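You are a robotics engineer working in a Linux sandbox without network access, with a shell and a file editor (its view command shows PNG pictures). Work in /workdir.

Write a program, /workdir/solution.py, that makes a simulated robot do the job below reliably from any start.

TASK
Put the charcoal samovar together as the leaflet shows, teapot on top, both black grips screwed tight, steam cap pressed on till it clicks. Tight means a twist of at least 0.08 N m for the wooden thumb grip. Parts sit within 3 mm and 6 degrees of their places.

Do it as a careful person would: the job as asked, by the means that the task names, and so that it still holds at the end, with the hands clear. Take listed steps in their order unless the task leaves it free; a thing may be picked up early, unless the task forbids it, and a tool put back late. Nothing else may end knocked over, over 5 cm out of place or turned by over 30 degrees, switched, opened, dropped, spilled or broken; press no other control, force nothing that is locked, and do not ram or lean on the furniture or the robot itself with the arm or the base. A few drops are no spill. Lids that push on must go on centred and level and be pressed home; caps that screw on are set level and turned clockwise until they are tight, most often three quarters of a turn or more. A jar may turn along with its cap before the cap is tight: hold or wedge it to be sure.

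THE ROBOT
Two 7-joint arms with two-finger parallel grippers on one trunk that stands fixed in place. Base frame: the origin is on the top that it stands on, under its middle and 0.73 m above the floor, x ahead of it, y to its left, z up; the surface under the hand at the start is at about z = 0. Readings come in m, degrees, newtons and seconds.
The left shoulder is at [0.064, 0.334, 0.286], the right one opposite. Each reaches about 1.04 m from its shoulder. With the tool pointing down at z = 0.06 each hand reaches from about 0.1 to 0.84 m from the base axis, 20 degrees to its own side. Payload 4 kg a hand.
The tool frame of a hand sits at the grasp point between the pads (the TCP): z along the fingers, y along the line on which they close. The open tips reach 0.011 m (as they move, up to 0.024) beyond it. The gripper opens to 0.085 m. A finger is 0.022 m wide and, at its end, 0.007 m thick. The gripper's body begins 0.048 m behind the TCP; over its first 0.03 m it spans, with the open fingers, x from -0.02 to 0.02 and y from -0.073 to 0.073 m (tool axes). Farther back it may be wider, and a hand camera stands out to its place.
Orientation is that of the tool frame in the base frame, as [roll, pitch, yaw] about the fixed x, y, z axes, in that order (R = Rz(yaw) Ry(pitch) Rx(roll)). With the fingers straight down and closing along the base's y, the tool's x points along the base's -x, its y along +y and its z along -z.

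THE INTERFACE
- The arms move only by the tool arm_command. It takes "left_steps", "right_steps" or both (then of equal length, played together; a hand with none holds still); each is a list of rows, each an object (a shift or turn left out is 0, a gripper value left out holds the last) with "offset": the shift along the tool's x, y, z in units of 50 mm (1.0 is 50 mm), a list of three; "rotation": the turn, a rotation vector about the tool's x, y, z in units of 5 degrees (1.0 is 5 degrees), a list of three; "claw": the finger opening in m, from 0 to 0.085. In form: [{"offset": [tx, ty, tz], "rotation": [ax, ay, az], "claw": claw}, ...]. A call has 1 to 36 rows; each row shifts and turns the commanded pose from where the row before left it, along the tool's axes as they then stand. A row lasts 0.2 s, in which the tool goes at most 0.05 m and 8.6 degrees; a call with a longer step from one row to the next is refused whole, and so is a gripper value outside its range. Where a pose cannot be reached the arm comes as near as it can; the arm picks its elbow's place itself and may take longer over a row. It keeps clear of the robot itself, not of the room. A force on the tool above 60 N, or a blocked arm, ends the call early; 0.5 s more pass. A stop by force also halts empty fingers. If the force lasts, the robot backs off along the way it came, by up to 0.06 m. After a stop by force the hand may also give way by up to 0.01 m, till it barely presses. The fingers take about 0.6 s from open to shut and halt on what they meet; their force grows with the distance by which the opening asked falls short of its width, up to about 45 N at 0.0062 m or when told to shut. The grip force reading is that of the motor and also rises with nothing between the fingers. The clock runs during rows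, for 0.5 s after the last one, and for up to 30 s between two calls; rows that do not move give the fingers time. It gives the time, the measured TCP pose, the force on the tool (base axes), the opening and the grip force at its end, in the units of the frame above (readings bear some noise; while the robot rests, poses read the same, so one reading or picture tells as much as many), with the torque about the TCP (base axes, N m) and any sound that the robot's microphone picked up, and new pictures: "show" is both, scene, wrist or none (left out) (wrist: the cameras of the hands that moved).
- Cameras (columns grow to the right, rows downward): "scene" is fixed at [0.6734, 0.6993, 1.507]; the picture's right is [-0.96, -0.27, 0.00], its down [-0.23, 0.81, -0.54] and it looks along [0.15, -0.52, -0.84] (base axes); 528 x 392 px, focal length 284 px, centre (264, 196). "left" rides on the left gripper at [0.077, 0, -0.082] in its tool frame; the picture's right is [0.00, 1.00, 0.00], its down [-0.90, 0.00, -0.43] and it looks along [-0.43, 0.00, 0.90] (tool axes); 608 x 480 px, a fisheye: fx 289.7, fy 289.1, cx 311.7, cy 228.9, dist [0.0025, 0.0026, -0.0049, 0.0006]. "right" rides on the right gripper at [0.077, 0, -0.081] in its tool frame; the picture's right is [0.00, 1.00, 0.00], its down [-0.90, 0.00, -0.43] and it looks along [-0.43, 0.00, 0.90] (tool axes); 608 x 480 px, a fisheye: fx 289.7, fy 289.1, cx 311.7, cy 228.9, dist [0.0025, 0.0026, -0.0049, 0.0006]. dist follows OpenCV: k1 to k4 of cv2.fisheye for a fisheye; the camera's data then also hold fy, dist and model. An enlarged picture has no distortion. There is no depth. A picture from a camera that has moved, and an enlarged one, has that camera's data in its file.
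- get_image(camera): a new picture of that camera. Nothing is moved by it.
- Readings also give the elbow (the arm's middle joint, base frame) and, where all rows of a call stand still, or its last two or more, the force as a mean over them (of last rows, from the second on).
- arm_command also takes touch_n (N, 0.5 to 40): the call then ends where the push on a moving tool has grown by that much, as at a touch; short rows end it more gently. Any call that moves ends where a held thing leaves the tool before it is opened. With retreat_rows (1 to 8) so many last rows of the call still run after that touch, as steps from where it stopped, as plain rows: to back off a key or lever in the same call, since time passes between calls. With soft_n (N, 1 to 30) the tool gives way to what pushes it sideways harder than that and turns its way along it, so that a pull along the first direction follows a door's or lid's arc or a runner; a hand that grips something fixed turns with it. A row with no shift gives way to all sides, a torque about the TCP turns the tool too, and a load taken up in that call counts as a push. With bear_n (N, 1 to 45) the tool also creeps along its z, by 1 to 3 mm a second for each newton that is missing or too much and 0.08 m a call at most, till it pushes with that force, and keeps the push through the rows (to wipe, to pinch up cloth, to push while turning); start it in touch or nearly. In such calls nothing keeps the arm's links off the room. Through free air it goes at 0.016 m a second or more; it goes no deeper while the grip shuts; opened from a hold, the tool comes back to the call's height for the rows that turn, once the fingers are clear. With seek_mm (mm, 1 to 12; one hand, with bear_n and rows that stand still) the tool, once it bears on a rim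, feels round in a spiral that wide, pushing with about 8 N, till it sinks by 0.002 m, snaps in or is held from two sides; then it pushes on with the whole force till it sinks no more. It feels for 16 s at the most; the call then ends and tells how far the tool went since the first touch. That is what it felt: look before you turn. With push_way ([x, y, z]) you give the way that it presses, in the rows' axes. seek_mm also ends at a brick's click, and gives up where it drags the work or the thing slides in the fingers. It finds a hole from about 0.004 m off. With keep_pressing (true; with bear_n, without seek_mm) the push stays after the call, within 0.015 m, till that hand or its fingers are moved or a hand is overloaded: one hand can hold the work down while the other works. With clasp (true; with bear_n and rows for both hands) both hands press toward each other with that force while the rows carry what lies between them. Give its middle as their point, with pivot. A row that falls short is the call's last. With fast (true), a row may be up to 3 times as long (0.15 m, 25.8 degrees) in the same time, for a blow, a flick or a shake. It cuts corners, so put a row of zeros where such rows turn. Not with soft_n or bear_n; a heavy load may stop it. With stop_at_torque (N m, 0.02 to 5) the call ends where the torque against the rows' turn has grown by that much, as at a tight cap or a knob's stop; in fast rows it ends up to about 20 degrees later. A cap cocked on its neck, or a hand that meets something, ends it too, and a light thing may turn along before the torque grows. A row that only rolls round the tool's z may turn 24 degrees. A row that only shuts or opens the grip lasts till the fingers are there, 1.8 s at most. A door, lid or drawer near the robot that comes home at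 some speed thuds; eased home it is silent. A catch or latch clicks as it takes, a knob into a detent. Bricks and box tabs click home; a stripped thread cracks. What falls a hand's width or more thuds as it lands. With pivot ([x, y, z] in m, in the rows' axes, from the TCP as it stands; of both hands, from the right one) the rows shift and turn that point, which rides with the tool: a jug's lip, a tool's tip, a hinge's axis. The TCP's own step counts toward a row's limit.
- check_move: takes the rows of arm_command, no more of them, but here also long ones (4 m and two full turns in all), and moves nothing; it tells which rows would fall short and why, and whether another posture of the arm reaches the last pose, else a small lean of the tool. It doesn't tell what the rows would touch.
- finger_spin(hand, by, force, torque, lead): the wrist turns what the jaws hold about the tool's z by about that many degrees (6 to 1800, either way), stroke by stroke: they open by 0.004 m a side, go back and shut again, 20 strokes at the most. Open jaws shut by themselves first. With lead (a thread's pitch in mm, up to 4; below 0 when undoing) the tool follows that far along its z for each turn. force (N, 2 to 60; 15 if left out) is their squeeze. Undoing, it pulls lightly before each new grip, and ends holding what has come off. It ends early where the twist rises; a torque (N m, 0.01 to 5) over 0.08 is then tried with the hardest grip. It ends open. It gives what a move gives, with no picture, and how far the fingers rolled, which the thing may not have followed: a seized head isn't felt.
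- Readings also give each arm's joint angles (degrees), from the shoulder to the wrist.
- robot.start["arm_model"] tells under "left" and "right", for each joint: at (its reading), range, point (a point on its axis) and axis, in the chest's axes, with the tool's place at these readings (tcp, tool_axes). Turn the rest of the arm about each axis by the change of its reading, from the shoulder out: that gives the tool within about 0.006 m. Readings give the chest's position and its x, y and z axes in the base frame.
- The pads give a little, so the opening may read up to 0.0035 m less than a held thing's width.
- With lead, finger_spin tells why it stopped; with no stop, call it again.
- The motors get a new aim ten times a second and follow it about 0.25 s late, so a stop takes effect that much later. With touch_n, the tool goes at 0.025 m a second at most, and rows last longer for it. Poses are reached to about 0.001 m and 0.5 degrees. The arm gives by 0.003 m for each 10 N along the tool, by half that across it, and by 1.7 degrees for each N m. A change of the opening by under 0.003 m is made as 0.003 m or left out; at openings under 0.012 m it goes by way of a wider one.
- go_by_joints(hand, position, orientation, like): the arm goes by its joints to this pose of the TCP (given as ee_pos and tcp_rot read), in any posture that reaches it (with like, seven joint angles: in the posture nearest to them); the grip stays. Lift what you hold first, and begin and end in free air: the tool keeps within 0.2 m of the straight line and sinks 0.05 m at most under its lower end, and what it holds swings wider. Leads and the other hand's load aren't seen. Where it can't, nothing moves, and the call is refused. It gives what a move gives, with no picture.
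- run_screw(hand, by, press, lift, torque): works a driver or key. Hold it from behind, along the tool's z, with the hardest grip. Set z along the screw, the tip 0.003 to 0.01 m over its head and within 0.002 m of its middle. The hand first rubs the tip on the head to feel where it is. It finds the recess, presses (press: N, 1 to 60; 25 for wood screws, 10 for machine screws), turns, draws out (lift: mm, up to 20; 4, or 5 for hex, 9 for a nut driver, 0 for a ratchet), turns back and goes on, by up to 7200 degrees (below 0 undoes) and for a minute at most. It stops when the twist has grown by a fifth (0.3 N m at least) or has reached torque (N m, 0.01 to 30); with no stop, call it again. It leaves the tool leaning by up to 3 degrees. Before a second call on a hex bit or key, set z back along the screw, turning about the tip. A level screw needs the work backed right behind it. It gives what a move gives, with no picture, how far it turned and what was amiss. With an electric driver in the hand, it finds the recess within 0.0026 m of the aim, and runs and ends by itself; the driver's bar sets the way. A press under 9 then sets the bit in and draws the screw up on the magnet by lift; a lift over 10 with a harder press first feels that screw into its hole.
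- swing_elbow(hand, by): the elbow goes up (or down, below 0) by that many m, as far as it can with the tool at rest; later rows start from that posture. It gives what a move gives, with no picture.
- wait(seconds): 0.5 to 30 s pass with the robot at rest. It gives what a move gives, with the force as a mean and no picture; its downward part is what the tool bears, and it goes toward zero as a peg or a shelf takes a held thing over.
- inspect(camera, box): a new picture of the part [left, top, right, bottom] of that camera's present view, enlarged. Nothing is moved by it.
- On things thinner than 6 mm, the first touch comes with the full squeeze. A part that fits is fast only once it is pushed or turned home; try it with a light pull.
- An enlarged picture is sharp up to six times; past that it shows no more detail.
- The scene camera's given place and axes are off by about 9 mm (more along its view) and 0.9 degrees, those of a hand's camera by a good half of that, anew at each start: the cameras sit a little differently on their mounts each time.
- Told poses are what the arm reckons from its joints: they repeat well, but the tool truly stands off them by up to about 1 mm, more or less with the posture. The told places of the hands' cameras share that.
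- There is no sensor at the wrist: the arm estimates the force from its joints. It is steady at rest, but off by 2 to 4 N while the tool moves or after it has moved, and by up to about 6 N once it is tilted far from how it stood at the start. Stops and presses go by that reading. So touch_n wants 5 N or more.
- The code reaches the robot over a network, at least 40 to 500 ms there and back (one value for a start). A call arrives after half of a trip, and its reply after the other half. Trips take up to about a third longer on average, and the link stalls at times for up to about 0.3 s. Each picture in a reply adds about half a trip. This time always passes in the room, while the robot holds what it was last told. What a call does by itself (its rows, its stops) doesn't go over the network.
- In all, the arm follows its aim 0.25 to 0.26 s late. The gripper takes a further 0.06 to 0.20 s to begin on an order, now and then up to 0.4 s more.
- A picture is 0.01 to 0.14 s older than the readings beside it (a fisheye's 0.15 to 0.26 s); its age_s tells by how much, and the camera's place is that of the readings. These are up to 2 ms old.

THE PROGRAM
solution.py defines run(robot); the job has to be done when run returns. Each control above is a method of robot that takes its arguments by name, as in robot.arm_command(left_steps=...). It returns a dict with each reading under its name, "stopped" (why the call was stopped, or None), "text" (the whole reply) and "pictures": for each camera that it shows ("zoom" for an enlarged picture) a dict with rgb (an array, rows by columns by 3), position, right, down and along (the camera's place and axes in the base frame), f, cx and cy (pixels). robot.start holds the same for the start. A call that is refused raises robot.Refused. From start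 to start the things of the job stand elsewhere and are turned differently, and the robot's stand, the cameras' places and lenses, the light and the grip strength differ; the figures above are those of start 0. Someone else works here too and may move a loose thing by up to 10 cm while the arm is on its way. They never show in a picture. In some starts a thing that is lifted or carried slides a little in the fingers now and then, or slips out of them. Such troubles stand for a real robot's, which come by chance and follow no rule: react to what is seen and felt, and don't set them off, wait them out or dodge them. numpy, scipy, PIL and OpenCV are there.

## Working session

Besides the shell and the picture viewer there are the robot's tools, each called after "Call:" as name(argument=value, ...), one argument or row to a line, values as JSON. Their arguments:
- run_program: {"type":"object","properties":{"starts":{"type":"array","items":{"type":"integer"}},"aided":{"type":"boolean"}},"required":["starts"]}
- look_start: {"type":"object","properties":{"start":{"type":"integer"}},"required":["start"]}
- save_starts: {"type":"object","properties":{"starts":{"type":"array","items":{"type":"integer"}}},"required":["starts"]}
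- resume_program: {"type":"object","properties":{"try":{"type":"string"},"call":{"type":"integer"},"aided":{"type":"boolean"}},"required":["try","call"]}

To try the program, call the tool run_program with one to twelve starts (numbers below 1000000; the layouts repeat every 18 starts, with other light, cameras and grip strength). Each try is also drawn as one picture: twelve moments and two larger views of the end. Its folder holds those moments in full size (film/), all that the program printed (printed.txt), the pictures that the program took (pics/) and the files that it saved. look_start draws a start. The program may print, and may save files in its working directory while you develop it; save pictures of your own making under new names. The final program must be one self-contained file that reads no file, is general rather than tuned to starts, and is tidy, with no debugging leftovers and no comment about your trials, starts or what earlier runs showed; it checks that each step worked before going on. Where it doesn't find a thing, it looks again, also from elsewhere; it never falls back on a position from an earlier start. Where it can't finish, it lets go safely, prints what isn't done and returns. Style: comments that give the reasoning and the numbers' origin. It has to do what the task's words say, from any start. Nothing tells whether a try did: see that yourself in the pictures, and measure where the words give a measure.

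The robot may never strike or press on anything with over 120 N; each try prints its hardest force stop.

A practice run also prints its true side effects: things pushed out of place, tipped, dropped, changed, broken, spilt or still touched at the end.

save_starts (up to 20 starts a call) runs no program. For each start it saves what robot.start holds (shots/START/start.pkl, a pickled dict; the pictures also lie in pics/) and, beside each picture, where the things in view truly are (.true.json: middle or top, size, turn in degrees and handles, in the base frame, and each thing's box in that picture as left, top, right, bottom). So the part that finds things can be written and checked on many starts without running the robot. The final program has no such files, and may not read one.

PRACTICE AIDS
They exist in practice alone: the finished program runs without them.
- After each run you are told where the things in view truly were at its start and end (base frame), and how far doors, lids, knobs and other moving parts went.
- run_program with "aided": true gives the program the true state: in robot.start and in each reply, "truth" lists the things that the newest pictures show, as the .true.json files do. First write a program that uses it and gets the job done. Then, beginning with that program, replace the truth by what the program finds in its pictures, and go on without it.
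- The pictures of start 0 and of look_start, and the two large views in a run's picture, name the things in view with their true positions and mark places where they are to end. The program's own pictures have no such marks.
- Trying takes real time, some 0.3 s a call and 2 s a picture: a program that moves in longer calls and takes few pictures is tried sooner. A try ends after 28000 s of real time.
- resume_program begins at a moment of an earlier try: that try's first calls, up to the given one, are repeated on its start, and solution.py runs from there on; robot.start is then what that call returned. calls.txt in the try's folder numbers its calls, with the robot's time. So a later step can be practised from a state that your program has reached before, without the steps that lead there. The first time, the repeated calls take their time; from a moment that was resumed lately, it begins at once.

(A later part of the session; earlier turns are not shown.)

```bash
cd /workdir && cat dev/src/50_arm.py dev/src/60_scene.py
```

```text
# ---------------------------------------------------------------- one arm

UPPER_ARM, FOREARM, WRIST = 0.4209, 0.3144, 0.3096  # from the joints' places in robot.start["arm_model"]
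PACE = 0.04  # m to a row in free air: four fifths of what is allowed


def lean_of(tools):
    return angle_between(tools[..., :3, 2], -Z)


def lean_and_yaw(poses):
    """Splits tool poses into the swing from straight down (a rotation vector) and the heading of x before it."""
    x, z = poses[..., :3, 0], poses[..., :3, 2]
    return (unit(np.cross(-Z, z)) * angle_between(-Z, z)[..., None],
            heading(x + x[..., 2:] / (1.0001 - z[..., 2:]) * (z - Z)))


def tool_pose(position, yaw, lean=np.zeros(3)):
    return shift(position) @ turn(lean) @ standing((0, 0, 0), yaw + np.pi) @ DOWN


def rows_needed(path, pace=PACE):
    """How many rows it takes to each pose of a path, with at most pace (m) and 7.5 degrees to a row."""
    steps = inverse(path[:-1]) @ path[1:]
    return np.cumsum([0, *np.maximum(np.linalg.norm(steps[:, :3, 3], axis=1) / pace,
                                     np.linalg.norm(rotation_vector(steps), axis=1) / (7.5 * DEG))])


class Arm:
    def __init__(self, robot, side):
        self.robot, self.side = robot, side
        start = robot.start
        chest = frame(np.transpose(start["chest axes"]), start["chest position"])
        self.shoulder = carry(chest, start["arm_model"][side]["point"][1])
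        self.lens = start["pictures"][side]
        self.fix = np.eye(4)  # the camera's true place in its told axes
        self.load = self.held = None  # the part in the fingers, and its pose in the tool's axes
        self.clicked = False
        # Home lies beside the work and above the leaflet, with every joint far from its end.
        outward = np.sign(self.shoulder[1]) * 25 * DEG
        self.home = tool_pose(self.shoulder + 0.42 * level(outward) + 0.085 * Z, outward)
        self.note(start)

    def note(self, reply):
        """Takes in a reply. Returns whether it ended at the touch or the twist that was asked for."""
        self.reply, self.opening = reply, reply[self.side + "_opening"]
        axes = Rotation.from_euler("xyz", reply[self.side + "_tcp_rot"], degrees=True).as_matrix()
        self.pose = frame(axes, reply[self.side + "_ee_pos"])
        self.clicked |= any(sound in str(reply.get("heard")) for sound in ("snap", "click"))
        if reply["stopped"] and "asked" not in reply["stopped"]:
            raise Trouble(f"the {self.side} arm was stopped ({reply['stopped']})")
        return bool(reply["stopped"])

    def forearm(self, poses):
        """With the elbow up: the wrist's place as seen from the shoulder, and the direction from the elbow to it."""
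        wrist = poses[..., :3, 3] - WRIST * poses[..., :3, 2] - self.shoulder
        span = np.linalg.norm(wrist, axis=-1, keepdims=True)
        pitch = np.arcsin(wrist[..., 2:] / span) - np.arccos(
            np.clip((span ** 2 + FOREARM ** 2 - UPPER_ARM ** 2) / (2 * span * FOREARM), -1, 1))
        return wrist, np.cos(pitch) * level(heading(wrist)) + np.sin(pitch) * Z

    def posture(self, poses):
        """The span from shoulder to wrist, the wrist's bearing and bend, and the tool's roll."""
        wrist, along = self.forearm(poses)
        return (np.linalg.norm(wrist, axis=-1), heading(wrist), angle_between(along, poses[..., :3, 2]),
                wrap(lean_and_yaw(poses)[1] - heading(wrist)))

    def forearm_points(self, poses, swings=(-25, 0, 25)):
        """Points on the forearm (48 mm in radius), with the elbow swung aside from its top by each of swings."""
        wrist, along = self.forearm(poses)
        side = unit(np.cross(Z, wrist))
        grid = [(-back, *0.048 * level(t * DEG)[:2]) for back in np.arange(-0.03, FOREARM + 0.05, 0.04)
                for t in range(0, 360, 45)]
        points = grid @ np.stack([along, side, np.cross(side, along)], -2)
        return (self.shoulder + wrist)[..., None, :] + np.concatenate(
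            [carry(turn(unit(wrist) * angle * DEG), points) for angle in swings], -2)

    def bulk(self, poses):
        """Points on the hand, its load and the forearm, for each of the tool's poses."""
        points = hand_points(self.opening, 14)
        if self.load:
            points = np.concatenate([points, carry(self.held, self.load.shape.cloud)])
        return np.concatenate([carry(poses, points), self.forearm_points(poses)], -2)

    def strain(self, poses):
        """How near tool poses come to the joints' ends: 0 at ease, about 1 at a limit, infinite beyond it."""
        span, _, bend, roll = self.posture(poses)
        # The elbow's range gives spans of 0.25 to 0.735 m; the wrist bends by 117 and rolls by 175 degrees.
        room = np.array([(span - 0.26) / 0.05, (0.725 - span) / 0.04, (115 * DEG - bend) / (12 * DEG),
                         (165 * DEG - np.abs(roll)) / (80 * DEG)])
        return np.where((room > 0).all(0), (np.maximum(1 - room, 0) ** 2).sum(0), np.inf)

    def rows(self, poses):
        steps = inverse(np.array([self.pose, *poses[:-1]])) @ poses
        return [{"offset": list(offset / 0.05), "rotation": list(vector / (5 * DEG))}
                for offset, vector in zip(steps[:, :3, 3], rotation_vector(steps))]

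    def command(self, rows, **options):
        return self.note(self.robot.arm_command(**{self.side + "_steps": rows}, **options))

    def can_follow(self, poses):
        return "fall short" not in self.robot.check_move(**{self.side + "_steps": self.rows(poses)})["text"]

    def curve(self, goal, count, first=np.zeros(3), second=np.zeros(3)):
        """Poses from here to goal along a cubic curve, whose two control points are pulled off the straight line."""
        u = np.linspace(0, 1, count)[:, None]
        ends = np.array([self.pose, goal])
        (here, there), (leans, yaws), (_, bearings, _, rolls) = ends[:, :3, 3], lean_and_yaw(ends), self.posture(ends)
        position = here + u * (there - here) + 3 * u * (1 - u) * ((1 - u) * first + u * second)
        # Going by the wrist's roll, not by the shorter way round, keeps the last joint off its end.
        sweep = wrap(yaws[1] - yaws[0])
        if abs(sweep) > 20 * DEG:
            sweep = rolls[1] - rolls[0] + wrap(bearings[1] - bearings[0])
        return tool_pose(position, yaws[0] + u[:, 0] * sweep, leans[0] + u * (leans[1] - leans[0]))

    def follow(self, path, pace=PACE, **options):
        """Runs along a dense path. Returns whether a touch ended it."""
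        effort = rows_needed(path, pace)
        ends = np.linspace(0, effort[-1], int(effort[-1] / 31) + 2)
        for begin, end in zip(ends, ends[1:]):
            # Two slower rows ease each end of a call, and two that stand still let the arm settle.
            count = int(end - begin) + 3
            speed = np.minimum(np.minimum(np.arange(1, count + 1), np.arange(count, 0, -1)), 3)
            marks = np.searchsorted(effort, begin + (end - begin) * np.cumsum(speed) / speed.sum() - 1e-9)
            if self.command(self.rows(path[marks]) + [{}] * 2, **options):
                return True
        return False

    def slide(self, goal, pace=0.02, **options):
        """Goes straight to goal."""
        return self.follow(self.curve(goal, 1000), pace, **options)

    def sink(self, tool, high, low, pace, force):
        """Goes to high over tool and on down to low, or to a touch. It is one call, as each adds 0.3 mm of error."""
        path = np.concatenate([self.curve(raised(tool, high), 200), raised(tool, np.linspace(high, low, 800))])
        # A push that grows slowly may pass unfelt, but the arm yields to it and stays short of its aim.
        return self.follow(path, pace, touch_n=force) or self.pose[2, 3] > path[-1, 2, 3] + 2.5 * MM

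    def fingers(self, opening):
        self.command([{"claw": float(min(opening, OPEN))}])

    def lift_elbow(self):
        """Swings the elbow back to its top, if it has strayed from there."""
        wrist, along = self.forearm(self.pose)
        if np.linalg.norm(self.shoulder + wrist - FOREARM * along - self.reply[self.side + "_elbow"]) > 0.07:
            with contextlib.suppress(self.robot.Refused):  # it is as high as it can get
                self.note(self.robot.swing_elbow(hand=self.side, by=0.3))

    def unwind(self):
        """Goes home by the joints, into the posture with the elbow up and the wrist's roll in mid range."""
        angles = Rotation.from_matrix(self.home[:3, :3]).as_euler("xyz", degrees=True)
        self.note(self.robot.go_by_joints(hand=self.side, position=list(self.home[:3, 3]), orientation=list(angles),
                                          like=[-25, 15, 0, 80, 0, 85, 0]))

    def view(self, picture):
        view = View(picture, self.fix)
        hide_hand(view, self.opening)
        # The camera's told place is steadier than the tool's reading.
        self.pose = view.told @ inverse(MOUNT)
        return view

    def glance(self):
        return self.view(self.robot.get_image(camera=self.side)["pictures"][self.side])

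    def look(self, point, radius):
        """An enlarged picture of the ball of that radius round point."""
        x, y, z = carry(inverse(self.pose @ MOUNT @ self.fix), point)
        # The fisheye maps angles off its axis evenly to pixels; a box under 102 px would show no more detail.
        middle = [self.lens["cx"], self.lens["cy"]] + self.lens["f"] * np.arctan2(np.hypot(x, y), z) * unit([x, y])
        half = np.clip(1.08 * self.lens["f"] * np.arctan2(radius, np.linalg.norm([x, y, z])), 51, 220)
        middle = np.clip(middle, half, np.array(self.lens["rgb"].shape[1::-1]) - half)
        box = [int(v) for v in (*(middle - half), *(middle + half))]
        picture = self.robot.inspect(camera=self.side, box=box)["pictures"]["zoom"]
        # A very wide box, once straightened, shows less in its middle than the whole picture does.
        return self.view(picture) if picture["f"] > self.lens["f"] else self.glance()


# ---------------------------------------------------------------- the table, and ways across it

class Scene:
    """What is known to stand where, and how an arm gets about among it."""

    def __init__(self, robot):
        self.robot, self.random = robot, np.random.default_rng(0)
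        self.arms = [Arm(robot, "left"), Arm(robot, "right")]
        self.body, self.parts = samovar_set()
        self.key, self.cover, *self.grips, self.cap = self.parts[:5]
        self.pot, self.infuser, self.lid = self.parts[7:]
        self.board, self.peg, self.leaflet = furnishings()
        self.refused = []  # (arm, pose) that the arm turned out not to reach
        # The robot's own feet: one under each shoulder, and its mast at the origin.
        self.posts = [Thing("post", Shape([rod((0, 0, 0), (0, 0, 340), 52)]), shift(place * (1, 1, 0)))
                      for place in (np.zeros(3), *(arm.shoulder for arm in self.arms))]

    def things(self, *but):
        """All that stands somewhere known, apart from the board."""
        carried = [arm.load for arm in self.arms]
        carried += [part for part in self.parts if part.mounted and part.host in carried]
        return [thing for thing in (self.body, *self.parts, self.peg, self.leaflet, *self.posts)
                if thing.pose is not None and thing not in (*but, *carried)]

    def riders(self, thing):
        return [part for part in self.parts if part.mounted and part.host is thing]

    def move(self, thing, pose):
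        """Notes a new pose of a thing, and takes what is mounted on it along."""
        for part in self.riders(thing):
            self.move(part, pose @ inverse(thing.pose) @ part.pose)
        thing.pose = pose

    def with_fittings(self, thing):
        """A thing as one with the pieces mounted on it whose places do not hang on how any part has turned."""
        carried, whole = [thing], {"edged": list(thing.shape.edged), "tubes": list(thing.shape.tubes)}
        members = {thing}
        for part in self.parts:  # hosts come before what they carry
            if part.mounted and not part.doubted and part.host in carried:
                carried.append(part)
                for kind, pieces in whole.items():
                    for profile, pose in getattr(part.shape, kind):
                        pose = inverse(thing.pose) @ part.pose @ pose
                        if (part.round and part.host is thing) or apart(pose[:3, 3], 0) < 5 * MM:
                            pieces.append((profile, pose))
                            members.add(part)
        whole = Thing(thing.name, Shape(*whole.values(), blunt=thing.shape.blunt / DEG), thing.pose)
        whole.members = members
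        return whole

    def gap(self, points, things):
        """The least distance of each group of points (last two axes) from the things, up to FAR."""
        flat = points.reshape(-1, 3)
        gap, low, high = np.full(len(flat), FAR), flat.min(0), flat.max(0)
        for thing in things:
            if np.linalg.norm(thing.middle - np.clip(thing.middle, low, high)) < thing.shape.radius + FAR:
                gap = np.minimum(gap, thing.shape.distance(carry(inverse(thing.pose), flat)))
        return gap.reshape(points.shape[:-1]).min(-1)

    def ground(self, points, margin=2 * MM):
        """The height of the table or the board under points; the board counts as margin wider."""
        if self.leaflet.pose is None:  # until the tallest thing has been found, it may stand anywhere
            return np.full(points.shape[:-1], self.leaflet.shape.high[2])
        return BOARD_TOP * (np.abs(carry(inverse(self.board.pose), points)[..., :2]) < BOARD_HALF + margin).all(-1)

    def height(self, points):
        """The least height of each group of points over the ground."""
        return (points[..., 2] - self.ground(points)).min(-1)

    def route(self, arm, goal):
        """Clear curves to goal, as the pulls on their control points, the shortest first."""
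        random = np.random.default_rng(0)
        across = (goal[:3, 3] - arm.pose[:3, 3]) * (1, 1, 0) / 3
        choices = []
        for size in np.linspace(0, 1, 160):
            # Most curves rise first and come down last; some also bow sideways, round what is too tall to cross.
            bow = size * random.normal(0, 0.14, 3) * (1, 1, 0)
            pulls = [bow + size * (random.normal(0, 0.04, 3) + random.uniform(0, 0.45) * Z)
                     + random.uniform(0, min(1, 4 * size)) * sign * across for sign in (-1, 1)]
            path = arm.curve(goal, 40, *pulls)
            run = np.cumsum([0, *np.linalg.norm(np.diff(path[:, :3, 3], axis=0), axis=1)])
            strain = arm.strain(path[2:])
            if np.isfinite(strain).all():
                choices.append((run[-1] + 0.05 * strain.mean(), pulls, path, run))
        for _, pulls, path, run in sorted(choices, key=lambda choice: choice[0]):
            points = arm.bulk(path)
            gap = np.minimum(self.gap(points, self.things()), self.height(points))
            # A way keeps 25 mm off everything, except where its ends are nearer than that.
            needed = np.minimum(np.minimum(gap[0] + 0.25 * run, gap[-1] + 0.25 * (run[-1] - run)) - 2 * MM, 25 * MM)
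            if (gap >= needed).all():
                yield pulls

    def travel(self, arm, goal, onward=()):
        """Takes the hand to goal by a clear way, if it can go on from there through the poses onward."""
        for pulls in itertools.islice(self.route(arm, goal), 4):
            if arm.can_follow(np.array([*arm.curve(goal, 21, *pulls)[1:], *onward])):
                self.go_along(arm, arm.curve(goal, 1501, *pulls), [goal, *onward][-1])
                return True
        return False

    def go_along(self, arm, path, purpose):
        """Follows a path. If the arm is blocked, it backs off, and the pose that it was bound for is given up."""
        # As the hand turns, the elbow may swing out by 90 degrees. Where the forearm could then touch something,
        # the arm halts every five rows to lift the elbow.
        points = arm.forearm_points(path[::30], (-90, -70, -50, 50, 70, 90))
        risky = np.minimum(self.gap(points, self.things()), self.height(points)) < 20 * MM
        effort, halts = rows_needed(path), []
        for k in 30 * np.flatnonzero(risky[1:]):
            if not halts or effort[k + 30] - effort[halts[-1]] > 5:
                halts.append(k)
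        for begin, end in itertools.pairwise(sorted({0, *halts, len(path) - 1})):
            if begin in halts:
                arm.lift_elbow()
            try:
                arm.follow(path[begin:end + 1])
            except Trouble:
                if "left the tool" not in arm.reply["stopped"]:
                    self.refused.append((arm, purpose))
                    done = np.abs(path - arm.pose).sum((1, 2)).argmin()
                    arm.follow(path[done::-1][:500], PACE / 2)
                raise
        if risky[-1]:
            arm.lift_elbow()

    def step_back(self):
        """Takes both hands from their start, level and over everything, to near home, and sets the joints in order."""
        for arm in self.arms:
            arm.follow(arm.curve(frame(arm.pose[:3, :3], arm.home[:3, 3] * (1, 0.8, 1)), 500))
            arm.unwind()

    def go_home(self, arm):
        if not self.travel(arm, arm.home):
            raise Trouble(f"the {arm.side} arm finds no way home")

    def reach(self, arm, goal, onward=()):
        """Travels with the other arm out of the way. If no way leads there, it tries again from home, unwound."""
        for other in self.arms:
            if other is not arm and np.linalg.norm(other.pose[:3, 3] - other.home[:3, 3]) > 0.03:
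                self.go_home(other)
        if self.travel(arm, goal, onward):
            return True
        self.go_home(arm)
        if not arm.load:
            arm.unwind()
        return self.travel(arm, goal, onward)

    def vantage(self, point, distance, radius=0.02, arms=None, unlike=()):
        """Takes a camera to where it sees a ball round point from about that distance; returns its arm.

        It looks as nearly straight down as is easy, and at least 25 degrees otherwise than the views in unlike.
        """
        random, count, choices = self.random, 1500, []
        for arm in arms or self.arms:
            slant = random.uniform(0, 50 * DEG, count)
            back = np.sin(slant)[:, None] * level(random.uniform(0, 2 * np.pi, count)) + np.outer(np.cos(slant), Z)
            eyes = point + back * distance * random.uniform(0.9, 1.3, (count, 1))
            lean = random.normal(0, 12 * DEG, (count, 3)) * (1, 1, 0) + 0.5 * np.cross(-Z, -back)
            tools = tool_pose(eyes, heading(point - arm.shoulder) + random.uniform(-2.4, 2.4, count), lean)
            tools = tools @ shift(-MOUNT[:3, 3])
            # The picture is free from about 20 degrees outward of the fingers' line to 30 inward, where they show.
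            x, y, z = np.einsum("nij,ni->jn", tools[:, :3, :3], -back)
            spare = np.minimum(25 * DEG - np.abs(np.arctan2(x, z) + 5 * DEG), 40 * DEG - np.abs(np.arctan2(y, z)))
            good = (spare > min(radius / distance, 18 * DEG)) & (self.height(carry(tools, [0.03 * Z])) > 0.015)
            for view in unlike:
                good &= angle_between(back, view.camera[:3, 3] - point) > 25 * DEG
            tools, eyes = tools[good], eyes[good]
            # Best is an easy posture with an upright hand, a steep and near view, and a short way to get there.
            cost = (arm.strain(tools) + (slant[good] / (35 * DEG)) ** 2 + (lean_of(tools) / (50 * DEG)) ** 2
                    + 4 * np.linalg.norm(eyes - point, axis=1) + 1.5 * apart(tools[:, :3, 3], arm.pose[:3, 3])
                    + 0.2 * np.linalg.norm(rotation_vector(inverse(arm.pose) @ tools), axis=1))
            choices += [(c, arm, tool, eye) for c, tool, eye in zip(cost, tools, eyes) if np.isfinite(c)]
        clear = ((cost, arm, tool, eye) for cost, arm, tool, eye in sorted(choices, key=lambda choice: choice[0])
                 if self.gap(arm.bulk(tool), self.things()) > 20 * MM)
        # Whatever stands near the line of sight, other than the thing looked at, adds to the cost.
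        others, ranked = [thing for thing in self.things() if np.linalg.norm(thing.middle - point) > 0.01], []
        for cost, arm, tool, eye in itertools.islice(clear, 100):
            sight = self.gap(np.linspace(point + 0.04 * unit(eye - point), eye, 25), others)
            ranked.append((cost + 60 * max(min(radius, FAR) - sight, 0), arm, tool))
        for _, arm, tool in sorted(ranked, key=lambda choice: choice[0])[:6]:
            if self.reach(arm, tool):
                return arm
        raise Trouble("no place to look from is within reach")
```

```bash
cd /workdir && cat dev/src/65_eyes.py dev/src/67_find.py
```

```text
# ---------------------------------------------------------------- keeping track of things by sight

THERE = 0.35  # a thing meets 0.5 to 0.9 of its edges where it is expected, and under 0.15 when it is gone


def spread(across, up, tilt, spin):
    """How far a thing may be off: in mm across and along its axis, in degrees of tilt and about its axis."""
    return np.array([across * MM, across * MM, up * MM, tilt * DEG, tilt * DEG, spin * DEG])


class Eyes(Scene):
    def aim(self, views, thing, pose):
        """Tells the views which things stand in the way of one that is looked for at pose."""
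        middle = carry(pose, thing.shape.middle)
        placed = [(other, other.pose) for other in self.things(*thing.members)]
        placed += [(arm.load, arm.pose @ arm.held) for arm in self.arms if arm.load not in (None, thing)]
        for view in views:
            eye, view.blockers = view.camera[:3, 3], []
            for other, at in placed:
                ray, toward = middle - eye, carry(at, other.shape.middle) - eye
                beside = np.linalg.norm(toward - np.clip(toward @ ray / (ray @ ray), 0, 1) * ray)
                if len(other.shape.bands) and beside < other.shape.radius + thing.shape.radius:
                    view.blockers.append((other.shape, inverse(view.camera) @ at))

    def refit(self, thing, views, pose, allowed, reach=0.0, pivot=None):
        """Fits a thing near pose. With reach, its place in the last view is first searched for that far around."""
        self.aim(views, thing, pose)
        pivot = pose @ shift(thing.shape.middle[2] * Z) if pivot is None else pivot
        # Coarse rounds draw a fit in from farther, but may also draw a good one off to a neighbouring edge.
        starts = [(FINE, np.zeros(6)), (COARSE + FINE, np.zeros(6))]
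        for guess in search(thing.shape, views[-1], [pose], reach, 0.6 * MM, 1) if reach else ():
            found = carry(guess, thing.shape.middle)
            moved, ray = (found - np.array([carry(pose, thing.shape.middle), views[-1].camera[:3, 3]])) @ pivot[:3, :3]
            # The search cannot tell depth, so the likeliest place on the line of sight is taken.
            weighted = ray / (allowed[:3] + 1e-6) ** 2
            starts.append((COARSE + FINE, np.r_[moved - ray * (moved @ weighted) / (ray @ weighted), 0, 0, 0]))
        return max((fit(thing.shape, views, pose, allowed, widths, pivot, x) for widths, x in starts),
                   key=lambda match: match.share)

    def spun(self, thing, views, pose, most=180):
        """The pose turned about its axis, by up to most degrees, to where the thing's details fit best."""
        core, details = thing.shape.split()
        self.aim(views, thing, pose)
        for view in views:
            view.blockers.append((core, inverse(view.camera) @ pose))
        # Steps of 2 degrees bring a detail 55 mm off the axis to within 1 mm of its place.
        guesses = pose @ standing((0, 0, 0), np.arange(-most, most, 2) * DEG)
        turns = {round(heading((inverse(pose) @ guess)[:3, 0]) / DEG) for view in views
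                 for guess in search(details, view, guesses, 1.2 * MM, 1.2 * MM, 8)}
        # The first round reaches 1.5 mm to each side in the closest view.
        scale = max(view.f / np.linalg.norm(view.camera[:3, 3] - pose[:3, 3]) for view in views)
        widths = np.geomspace(max(1.2 * MM * scale, 4), 1, 7)
        matches = [fit(details, views, pose @ turn(Z * angle * DEG), spread(0.5, 0.5, 0, 3), widths)
                   for angle in sorted(turns | {0})]
        self.aim(views, thing, pose)
        best = max(matches, key=lambda match: match.merit, default=Match(pose, 0, 0))
        return pose @ turn(Z * heading((inverse(pose) @ best.pose)[:3, 0]))

    def calibrate(self, arm):
        """Measures how the arm's camera sits on its mount, from four views of the open body. Returns these."""
        body, views, seen = self.body, [], []
        top = carry(body.pose, 0.18 * Z)
        outward = heading(top - arm.shoulder)
        # Rolling the hand shows the mount's sideways error and tilt; shifting it shows the error in its roll.
        for roll, beside in ((-100, 0.04), (-10, -0.05), (10, 0.05), (100, -0.04)):
            yaw = outward + roll * DEG
            position = top + 0.12 * Z + beside * level(yaw + np.pi / 2)
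            position -= max(0, apart(position, arm.shoulder) - 0.6) * level(outward)
            if self.reach(arm, tool_pose(position, yaw)):
                view = arm.look(top - 0.02 * Z, 0.125)
                match = self.refit(body, [view], body.pose, spread(15, 15, 1.5, 3), 30 * MM)
                if match.share > 0.5:
                    views.append(view)
                    seen.append(inverse(view.camera) @ match.pose)
        if len(views) < 3:
            raise Trouble(f"the {arm.side} camera does not make out the body")

        # Twelve numbers are sought: six that move the body, and six that move the camera on its mount.
        allowed = np.r_[spread(20, 0, 0, 5), spread(8, 12, 1, 1)]
        marks = np.array([(0, 0, 200), (0, 70, 165), (70, -40, 165), (-70, -40, 165)]) * MM

        def place(x, view):
            return inverse(view.told @ nudge(x[6:])) @ body.pose @ nudge(x[:6])

        def misses(u):
            gaps = [carry(place(allowed * u, view), marks) - carry(pose, marks) for view, pose in zip(views, seen)]
            return np.r_[u, np.ravel(gaps) / (0.3 * MM)]

        x = allowed * least_squares(misses, np.zeros(12)).x
        x, share, _ = solve(body.shape, views, place, allowed, FINE, x)
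        if share < 0.5:
            raise Trouble(f"the {arm.side} camera's views of the body do not agree")
        arm.fix, body.pose = nudge(x[6:]), body.pose @ nudge(x[:6])
        return views

    def check_standing(self, thing, views, reach, turning, alone=False):
        """Looks for a thing that stands flat at a known height and may have turned by about turning degrees.

        If it is still there, its pose is brought up to date.
        """
        whole, pose = thing if alone else self.with_fittings(thing), thing.pose
        if turning > 5 and not thing.round:
            pose = self.spun(whole, views, pose, turning)
        match = self.refit(whole, views, pose, spread(2, 0, 0, 0 if thing.round else min(turning, 2)), reach)
        if match.share > THERE:
            self.move(thing, match.pose)
        return match.share > THERE

    def check_body(self, arm, turning):
        """Measures the body from where the hand is, which cancels the error of the arm's reckoning around there."""
        view = arm.look(carry(self.body.pose, 0.16 * Z), 0.135)
        return self.check_standing(self.body, [view], 15 * MM, turning), view

    def check_load(self, arm):
        """Measures how the part lies in the fingers: the pads fix it along y, but it may slide and tip between them."""
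        part = arm.load
        view = arm.look(carry(arm.pose @ arm.held, part.shape.middle), part.shape.radius + 12 * MM)
        pose, pivot = arm.pose @ arm.held, arm.pose @ shift((tip_reach(arm.opening) - 5 * MM) * Z)
        allowed = np.r_[np.array([2, 0.5, 1]) * MM, np.array([0.3, 3, 0.5]) * DEG]
        match = self.refit(part, [view], pose, allowed, 5 * MM, pivot)
        if match.share < 0.6:  # it may have slid or tipped by more than a fit can follow
            tipped = pivot @ turn(np.outer(np.arange(-48, 49, 6) * DEG, Y)) @ inverse(pivot) @ pose
            for guess in search(part.shape, view, tipped, 12 * MM, 1 * MM, 5):
                # The search cannot tell depth, so the part is put back between the pads before it is fitted.
                guess = shift(pivot[:3, 1] * (pivot[:3, 1] @ (pose - guess)[:3, 3])) @ guess
                other = fit(part.shape, [view], guess, allowed * (2, 1, 4, 1, 2, 1), COARSE + FINE, pivot)
                if other.share > match.share + 0.05:
                    match = other
        if match.share < THERE:
            raise Trouble("it is not seen in the fingers")
        arm.held = inverse(arm.pose) @ match.pose


# ---------------------------------------------------------------- finding things

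# The ground on which parts are looked for, in the board's axes, at about the height of a part's middle.
FIELD = np.stack(np.meshgrid(np.arange(-0.56, 0.56, CELL), np.arange(-0.27, 0.27, CELL), [0.022]), -1)[:, :, 0]


class Finder(Eyes):
    def __init__(self, robot):
        super().__init__(robot)
        self.glances = [(arm, arm.view(arm.lens)) for arm in self.arms]

    def get_bearings(self):
        """Finds the body, measures both cameras' mounts on it, then finds the board and the leaflet."""
        self.glances += [(arm, arm.glance()) for arm in self.arms]
        self.find_body([view for _, view in self.glances])
        close = []
        for arm in self.arms:
            close += [(arm, view) for view in self.calibrate(arm)]
            self.glances.append((arm, arm.glance()))
        for arm, view in self.glances + close:
            view.camera = view.told @ arm.fix
        # Only the tap tells the body's front from its back, and any one view may hide it.
        body, views = self.body, [view for _, view in close]
        body.pose = max(body.pose @ spins(2),
                        key=lambda pose: fit(body.shape, views, pose, spread(1, 1, 0, 1), FINE).merit)
        views = [view for _, view in self.glances]
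        poses = table_poses(range(0, 180, 5))
        bears_body = (np.abs(carry(inverse(poses), [self.body.pose[:3, 3]])[:, 0, :2]) < BOARD_HALF).all(1)
        self.find_flat(self.board, BOARD_CORNERS, poses[bears_body], views)
        # The leaflet stands to be read: behind one of the board's edges, and facing the board.
        poses = table_poses(range(0, 360, 6))
        ahead, foot = (np.abs(carry(inverse(self.board.pose) @ poses, [(0, -d, 0)])[:, 0, :2]) for d in (0.25, 0))
        faces_board = (ahead < BOARD_HALF).all(1) & (foot > BOARD_HALF).any(1)
        self.find_flat(self.leaflet, LEAFLET_CORNERS, poses[faces_board], views)

    def find_body(self, views):
        """The body is the one tall brass thing: all pictures are less pale just inside its wall than just outside."""
        shape, poses, ring = self.body.shape, table_poses([0], BOARD_TOP), level(np.arange(12) * 30 * DEG)

        def wall(width):
            return [np.concatenate([r * ring + h * Z for h in (0.09, 0.15)]) for r in (0.08 + width, 0.071 - width)]

        for attempt in range(6):
            pose = roughly(views, wall, poses)
            arm = self.vantage(carry(pose, 0.15 * Z), 0.26, 0.12)
            view = arm.look(carry(pose, 0.15 * Z), 0.16)
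            match = max((fit(shape, [view], guess, spread(15, 10, 1, 5))
                         for guess in search(shape, view, pose @ spins(36), 0.06, 2.5 * MM, 8)),
                        key=lambda match: match.merit)
            if match.share > 0.5:
                self.body.pose = upright(match.pose, BOARD_TOP)
                return
            views = [*views, arm.glance()]
            if attempt % 2:  # each place gets two looks
                poses = poses[apart(poses[:, :3, 3], pose[:3, 3]) > 0.06]
        raise Trouble("the body is not found")

    def follow_body(self, views):
        """Finds the body where it has been moved to, which is 10 cm off at most: first its place, then its heading."""
        shape, steps = self.with_fittings(self.body).shape, np.arange(-0.1, 0.11, 0.025)
        places = shift(np.stack(np.meshgrid(steps, steps, [0]), -1).reshape(-1, 3))
        match = Match(self.body.pose, 0, 0)
        for moves, reach in ((places, 15 * MM), (spins(72), 3 * MM)):
            match = max((fit(shape, views, upright(guess, BOARD_TOP), spread(10, 0, 0, 5)) for view in views
                         for guess in search(shape, view, match.pose @ moves, reach, 2.5 * MM, 5)),
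                        key=lambda match: match.merit, default=match)
        if match.share > THERE:
            self.move(self.body, match.pose)

    def keep_track_of_body(self):
        """Looks at the body from above, or else from farther off and from other sides. Returns the view."""
        glances = []
        for _ in range(6):
            arm = self.vantage(carry(self.body.pose, 0.16 * Z), 0.34 if glances else 0.28, 0.12, unlike=glances[-1:])
            seen, view = self.check_body(arm, 2)
            if seen:
                return view
            glances.append(arm.glance())
            if len(glances) > 1:  # in any one view, the teapot may hide all that tells the body's heading
                self.follow_body(glances[-2:])
        raise Trouble("the body is not found")

    def find_flat(self, thing, corners, poses, views):
        """Finds the board or the leaflet, and looks at it from elsewhere until another look changes nothing."""
        last, near = np.full(3, np.inf), []
        for _ in range(8):
            pose = roughly(views, lambda width: border(corners * MM, width), poses)
            match = fit(thing.shape, views, pose, spread(10, 0, 0, 2), COARSE + FINE, pose)
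            middle = carry(match.pose, thing.shape.middle)
            if apart(middle, last) < 0.03:
                # Whole pictures meet 0.3 to 0.7 of the outline at the right place, and about 0.1 at a wrong one.
                if match.share > 0.2:
                    thing.pose = match.pose
                    return
                poses = poses[apart(carry(poses, [thing.shape.middle])[:, 0], middle) > 0.05]
            last, near = middle, [self.vantage(middle, 0.42, 0.15, unlike=near).glance()]
            views += near
        raise Trouble(f"the {thing.name} is not found")

    def proposals(self, view):
        """Which cells of the field a whole picture shows well, and the spots there that nothing known explains."""
        to_camera, ground = inverse(view.camera), carry(self.board.pose, FIELD)
        known = covered(view, [carry(to_camera @ thing.pose, cloud) for thing in self.things()
                               for cloud in thing.shape.clouds], 2)
        pixels = view.project(ground)
        shown = sample(view.free * ~known, pixels, cv2.INTER_NEAREST) > 0
        # A spot near the picture's border or the fingers is left for a view that shows the whole of it.
        whole = sample(cv2.erode(view.free, np.ones((51, 51), np.uint8)), pixels, cv2.INTER_NEAREST) > 0
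        near = shown & whole & (angle_between(view.camera[:3, 3] - ground, Z) < 40 * DEG)
        spots = blobs(sample(log_colours(view.rgb, 0.7), pixels), shown)
        return near, [(contrast, ground[tuple(cell)]) for contrast, cell in spots if near[tuple(cell)]]

    def find(self, wanted, around=None):
        """Looks over the table, from around outward, until the wanted things have been found."""
        ground = carry(self.board.pose, FIELD)
        beyond = np.linalg.norm(np.maximum(np.abs(FIELD[..., :2]) - BOARD_HALF, 0), axis=2)
        # Parts lie on the board or just off it. One that was moved or dropped lies about 10 cm from where it was.
        likely = np.exp(-beyond / 0.04) * (1 if around is None else np.exp(-apart(ground, around) / 0.1))
        # Each of three sweeps looks from other places, and at fainter spots, than the one before.
        for faintest, distance in ((0.2, 0.33), (0.12, 0.27), (0.07, 0.3)):
            unseen = likely.copy()
            for _ in range(10):
                if all(thing.pose is not None for thing in wanted):
                    return
                taken = self.gap(ground[::4, ::4, None] + np.outer([0, 0.06, 0.12], Z), self.things()) < 0.02
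                unseen *= ~np.kron(taken, np.ones((4, 4), bool))[:len(unseen)]
                worth = cv2.GaussianBlur(unseen, (0, 0), 0.07 / CELL) * (unseen > 0)
                worth = worth * self.random.uniform(0.9, 1, unseen.shape)
                point = ground[np.unravel_index(worth.argmax(), worth.shape)]
                unseen[apart(ground, point) < 0.04] = 0
                arm = self.vantage(point, distance, 0.1)
                view, tried = arm.glance(), []
                near, spots = self.proposals(view)
                unseen[near] = 0
                while any(thing.pose is None for thing in wanted):
                    spots = [(contrast, place) for contrast, place in spots
                             if contrast > faintest and all(apart(place, other) > 0.02 for other in tried)]
                    if not spots or len(tried) > 11:
                        break
                    tried.append(spots[0][1])
                    if self.identify(arm, tried[-1]):
                        spots = self.proposals(view)[1]

    def identify(self, arm, point):
        """Looks closely at a spot, for the two large parts first. Returns whether a missing thing was found there."""
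        for large, radius in ((True, 0.13), (False, 0.07)):
            missing = [thing for thing in (*self.parts, self.peg) if thing.pose is None and thing.large == large]
            if missing:
                view = arm.look(point, radius)
                match, thing = max(((self.recognise(thing, view, point), thing) for thing in missing),
                                   key=lambda pair: pair[0].merit * pair[0].sure)
                if match.sure:
                    thing.pose = match.pose
                    return True
        return False

    def recognise(self, thing, view, point):
        """The best fit of a thing that rests on the ground and covers point: standing, upside down, or anyhow."""
        shape, eye = thing.shape, view.camera[:3, 3]
        scale = view.f / np.linalg.norm(point - eye)
        blur = np.clip(shape.radius / 18, 1 * MM, 3 * MM)
        widths = np.geomspace(max(0.1 * shape.radius * scale, 4), 1.5, 7)
        # A group of guesses is: where the axis may point, how many turns about it are tried, how many are kept.
        if thing.large:
            groups = [([Z], 36, 3), (directions(80)[1:6], 12, 3)]  # these can only be picked up when nearly upright
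        else:
            groups = [([Z], 36, 3), ([-Z], 12, 1), (directions(200 if thing.round else 110)[1:-1], 10, 14)]
        self.aim([view], thing, shift(point - shape.middle))
        finalists = [Match(shift(point), 0, 0)]
        for axes, count, keep in groups:
            turns = spins(1) if thing.round else spins(count)[:count // len(thing.turns)]
            ways = (np.array([swing(Z, axis) for axis in axes])[:, None] @ turns).reshape(-1, 4, 4)
            guesses = shift(point) @ ways @ shift(-shape.middle)
            found = search(shape, view, guesses, 0.8 * shape.radius + 6 * MM, blur, keep)
            if len(axes) == 1:
                found = [frame((swing(pose[:3, 2], axes[0]) @ pose)[:3, :3], pose[:3, 3]) for pose in found]
            rough = [self.rest_fit(thing, view, there, widths, 9)
                     for pose in found for there in self.settled(thing, pose, eye)]
            rough = [match for match in rough if self.covers(thing, view, match.pose, point)]
            if rough:
                pose = max(rough, key=lambda match: match.merit).pose
                match = self.rest_fit(thing, view, pose, FINE)
                if thing.large and match.share > 0.4:
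                    match = self.rest_fit(thing, view, self.spun(thing, [view], match.pose), FINE)
                finalists.append(match)
        return max(finalists, key=lambda match: match.worth)

    def examine(self, arm, part):
        """Looks at a loose part from where the hand is, and brings its pose up to date or forgets it."""
        view = arm.look(part.middle, part.shape.radius + 20 * MM)
        anew = self.recognise(part, view, part.middle)
        same = self.rest_fit(part, view, part.pose)
        # Two fits to the same pose differ by a few percent, so a new pose has to do better than that.
        match = anew if anew.sure and anew.worth > 1.03 * same.worth else same
        if match.share < 0.45:
            part.forget()
            raise Trouble("it is no longer where it was")
        part.pose = nearest(match.pose @ (spins(360) if part.round else part.turns), part.pose)

    def settled(self, thing, pose, eye):
        """The pose slid along the line of sight until the thing rests on the board, or on the table beside it."""
        ray = carry(pose, thing.shape.middle) - eye
        for height in (BOARD_TOP, 0):
            there = shift(ray * (height - carry(pose, thing.shape.cloud)[:, 2].min()) / ray[2]) @ pose
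            borne = self.ground(carry(there, thing.shape.middle), 4 * MM) > 0
            points = carry(there, thing.shape.cloud)
            if borne if height else (points[:, 2] - self.ground(points, -4 * MM)).min() > -4 * MM:
                yield there

    def rest_fit(self, thing, view, pose, widths=COARSE + FINE, spacing=5):
        """Fits a thing that rests on the ground: one that stands flat has a known height and no tilt."""
        allowed = spread(4, 0.3, 0, 0 if thing.round else 8) if is_flat(pose) else spread(4, 2, 8, 8)
        pivot = shift(carry(pose, thing.shape.middle[2] * Z))
        match = fit(thing.shape, [view], pose, allowed, widths, pivot, spacing=spacing)
        # Resting on the ground tells its distance better than its size in the picture does.
        for there in self.settled(thing, match.pose, view.camera[:3, 3]):
            if alike(there, match.pose, 5 * MM, 1 * DEG):
                return match._replace(pose=there)
        return match

    def covers(self, thing, view, pose, point):
        """Whether the thing has room at pose, most of it would be in the picture, and in front of point or near it."""
        if self.gap(carry(pose, thing.shape.cloud), self.things(thing)) < -6 * MM:
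            return False
        pixels = view.project(carry(pose, thing.shape.cloud))
        beside = -cv2.pointPolygonTest(cv2.convexHull(pixels.astype(np.float32)), view.project(point), True)
        return view.sees(pixels).mean() > 0.6 and beside < 8 * MM * view.f / np.linalg.norm(point - view.camera[:3, 3])
```

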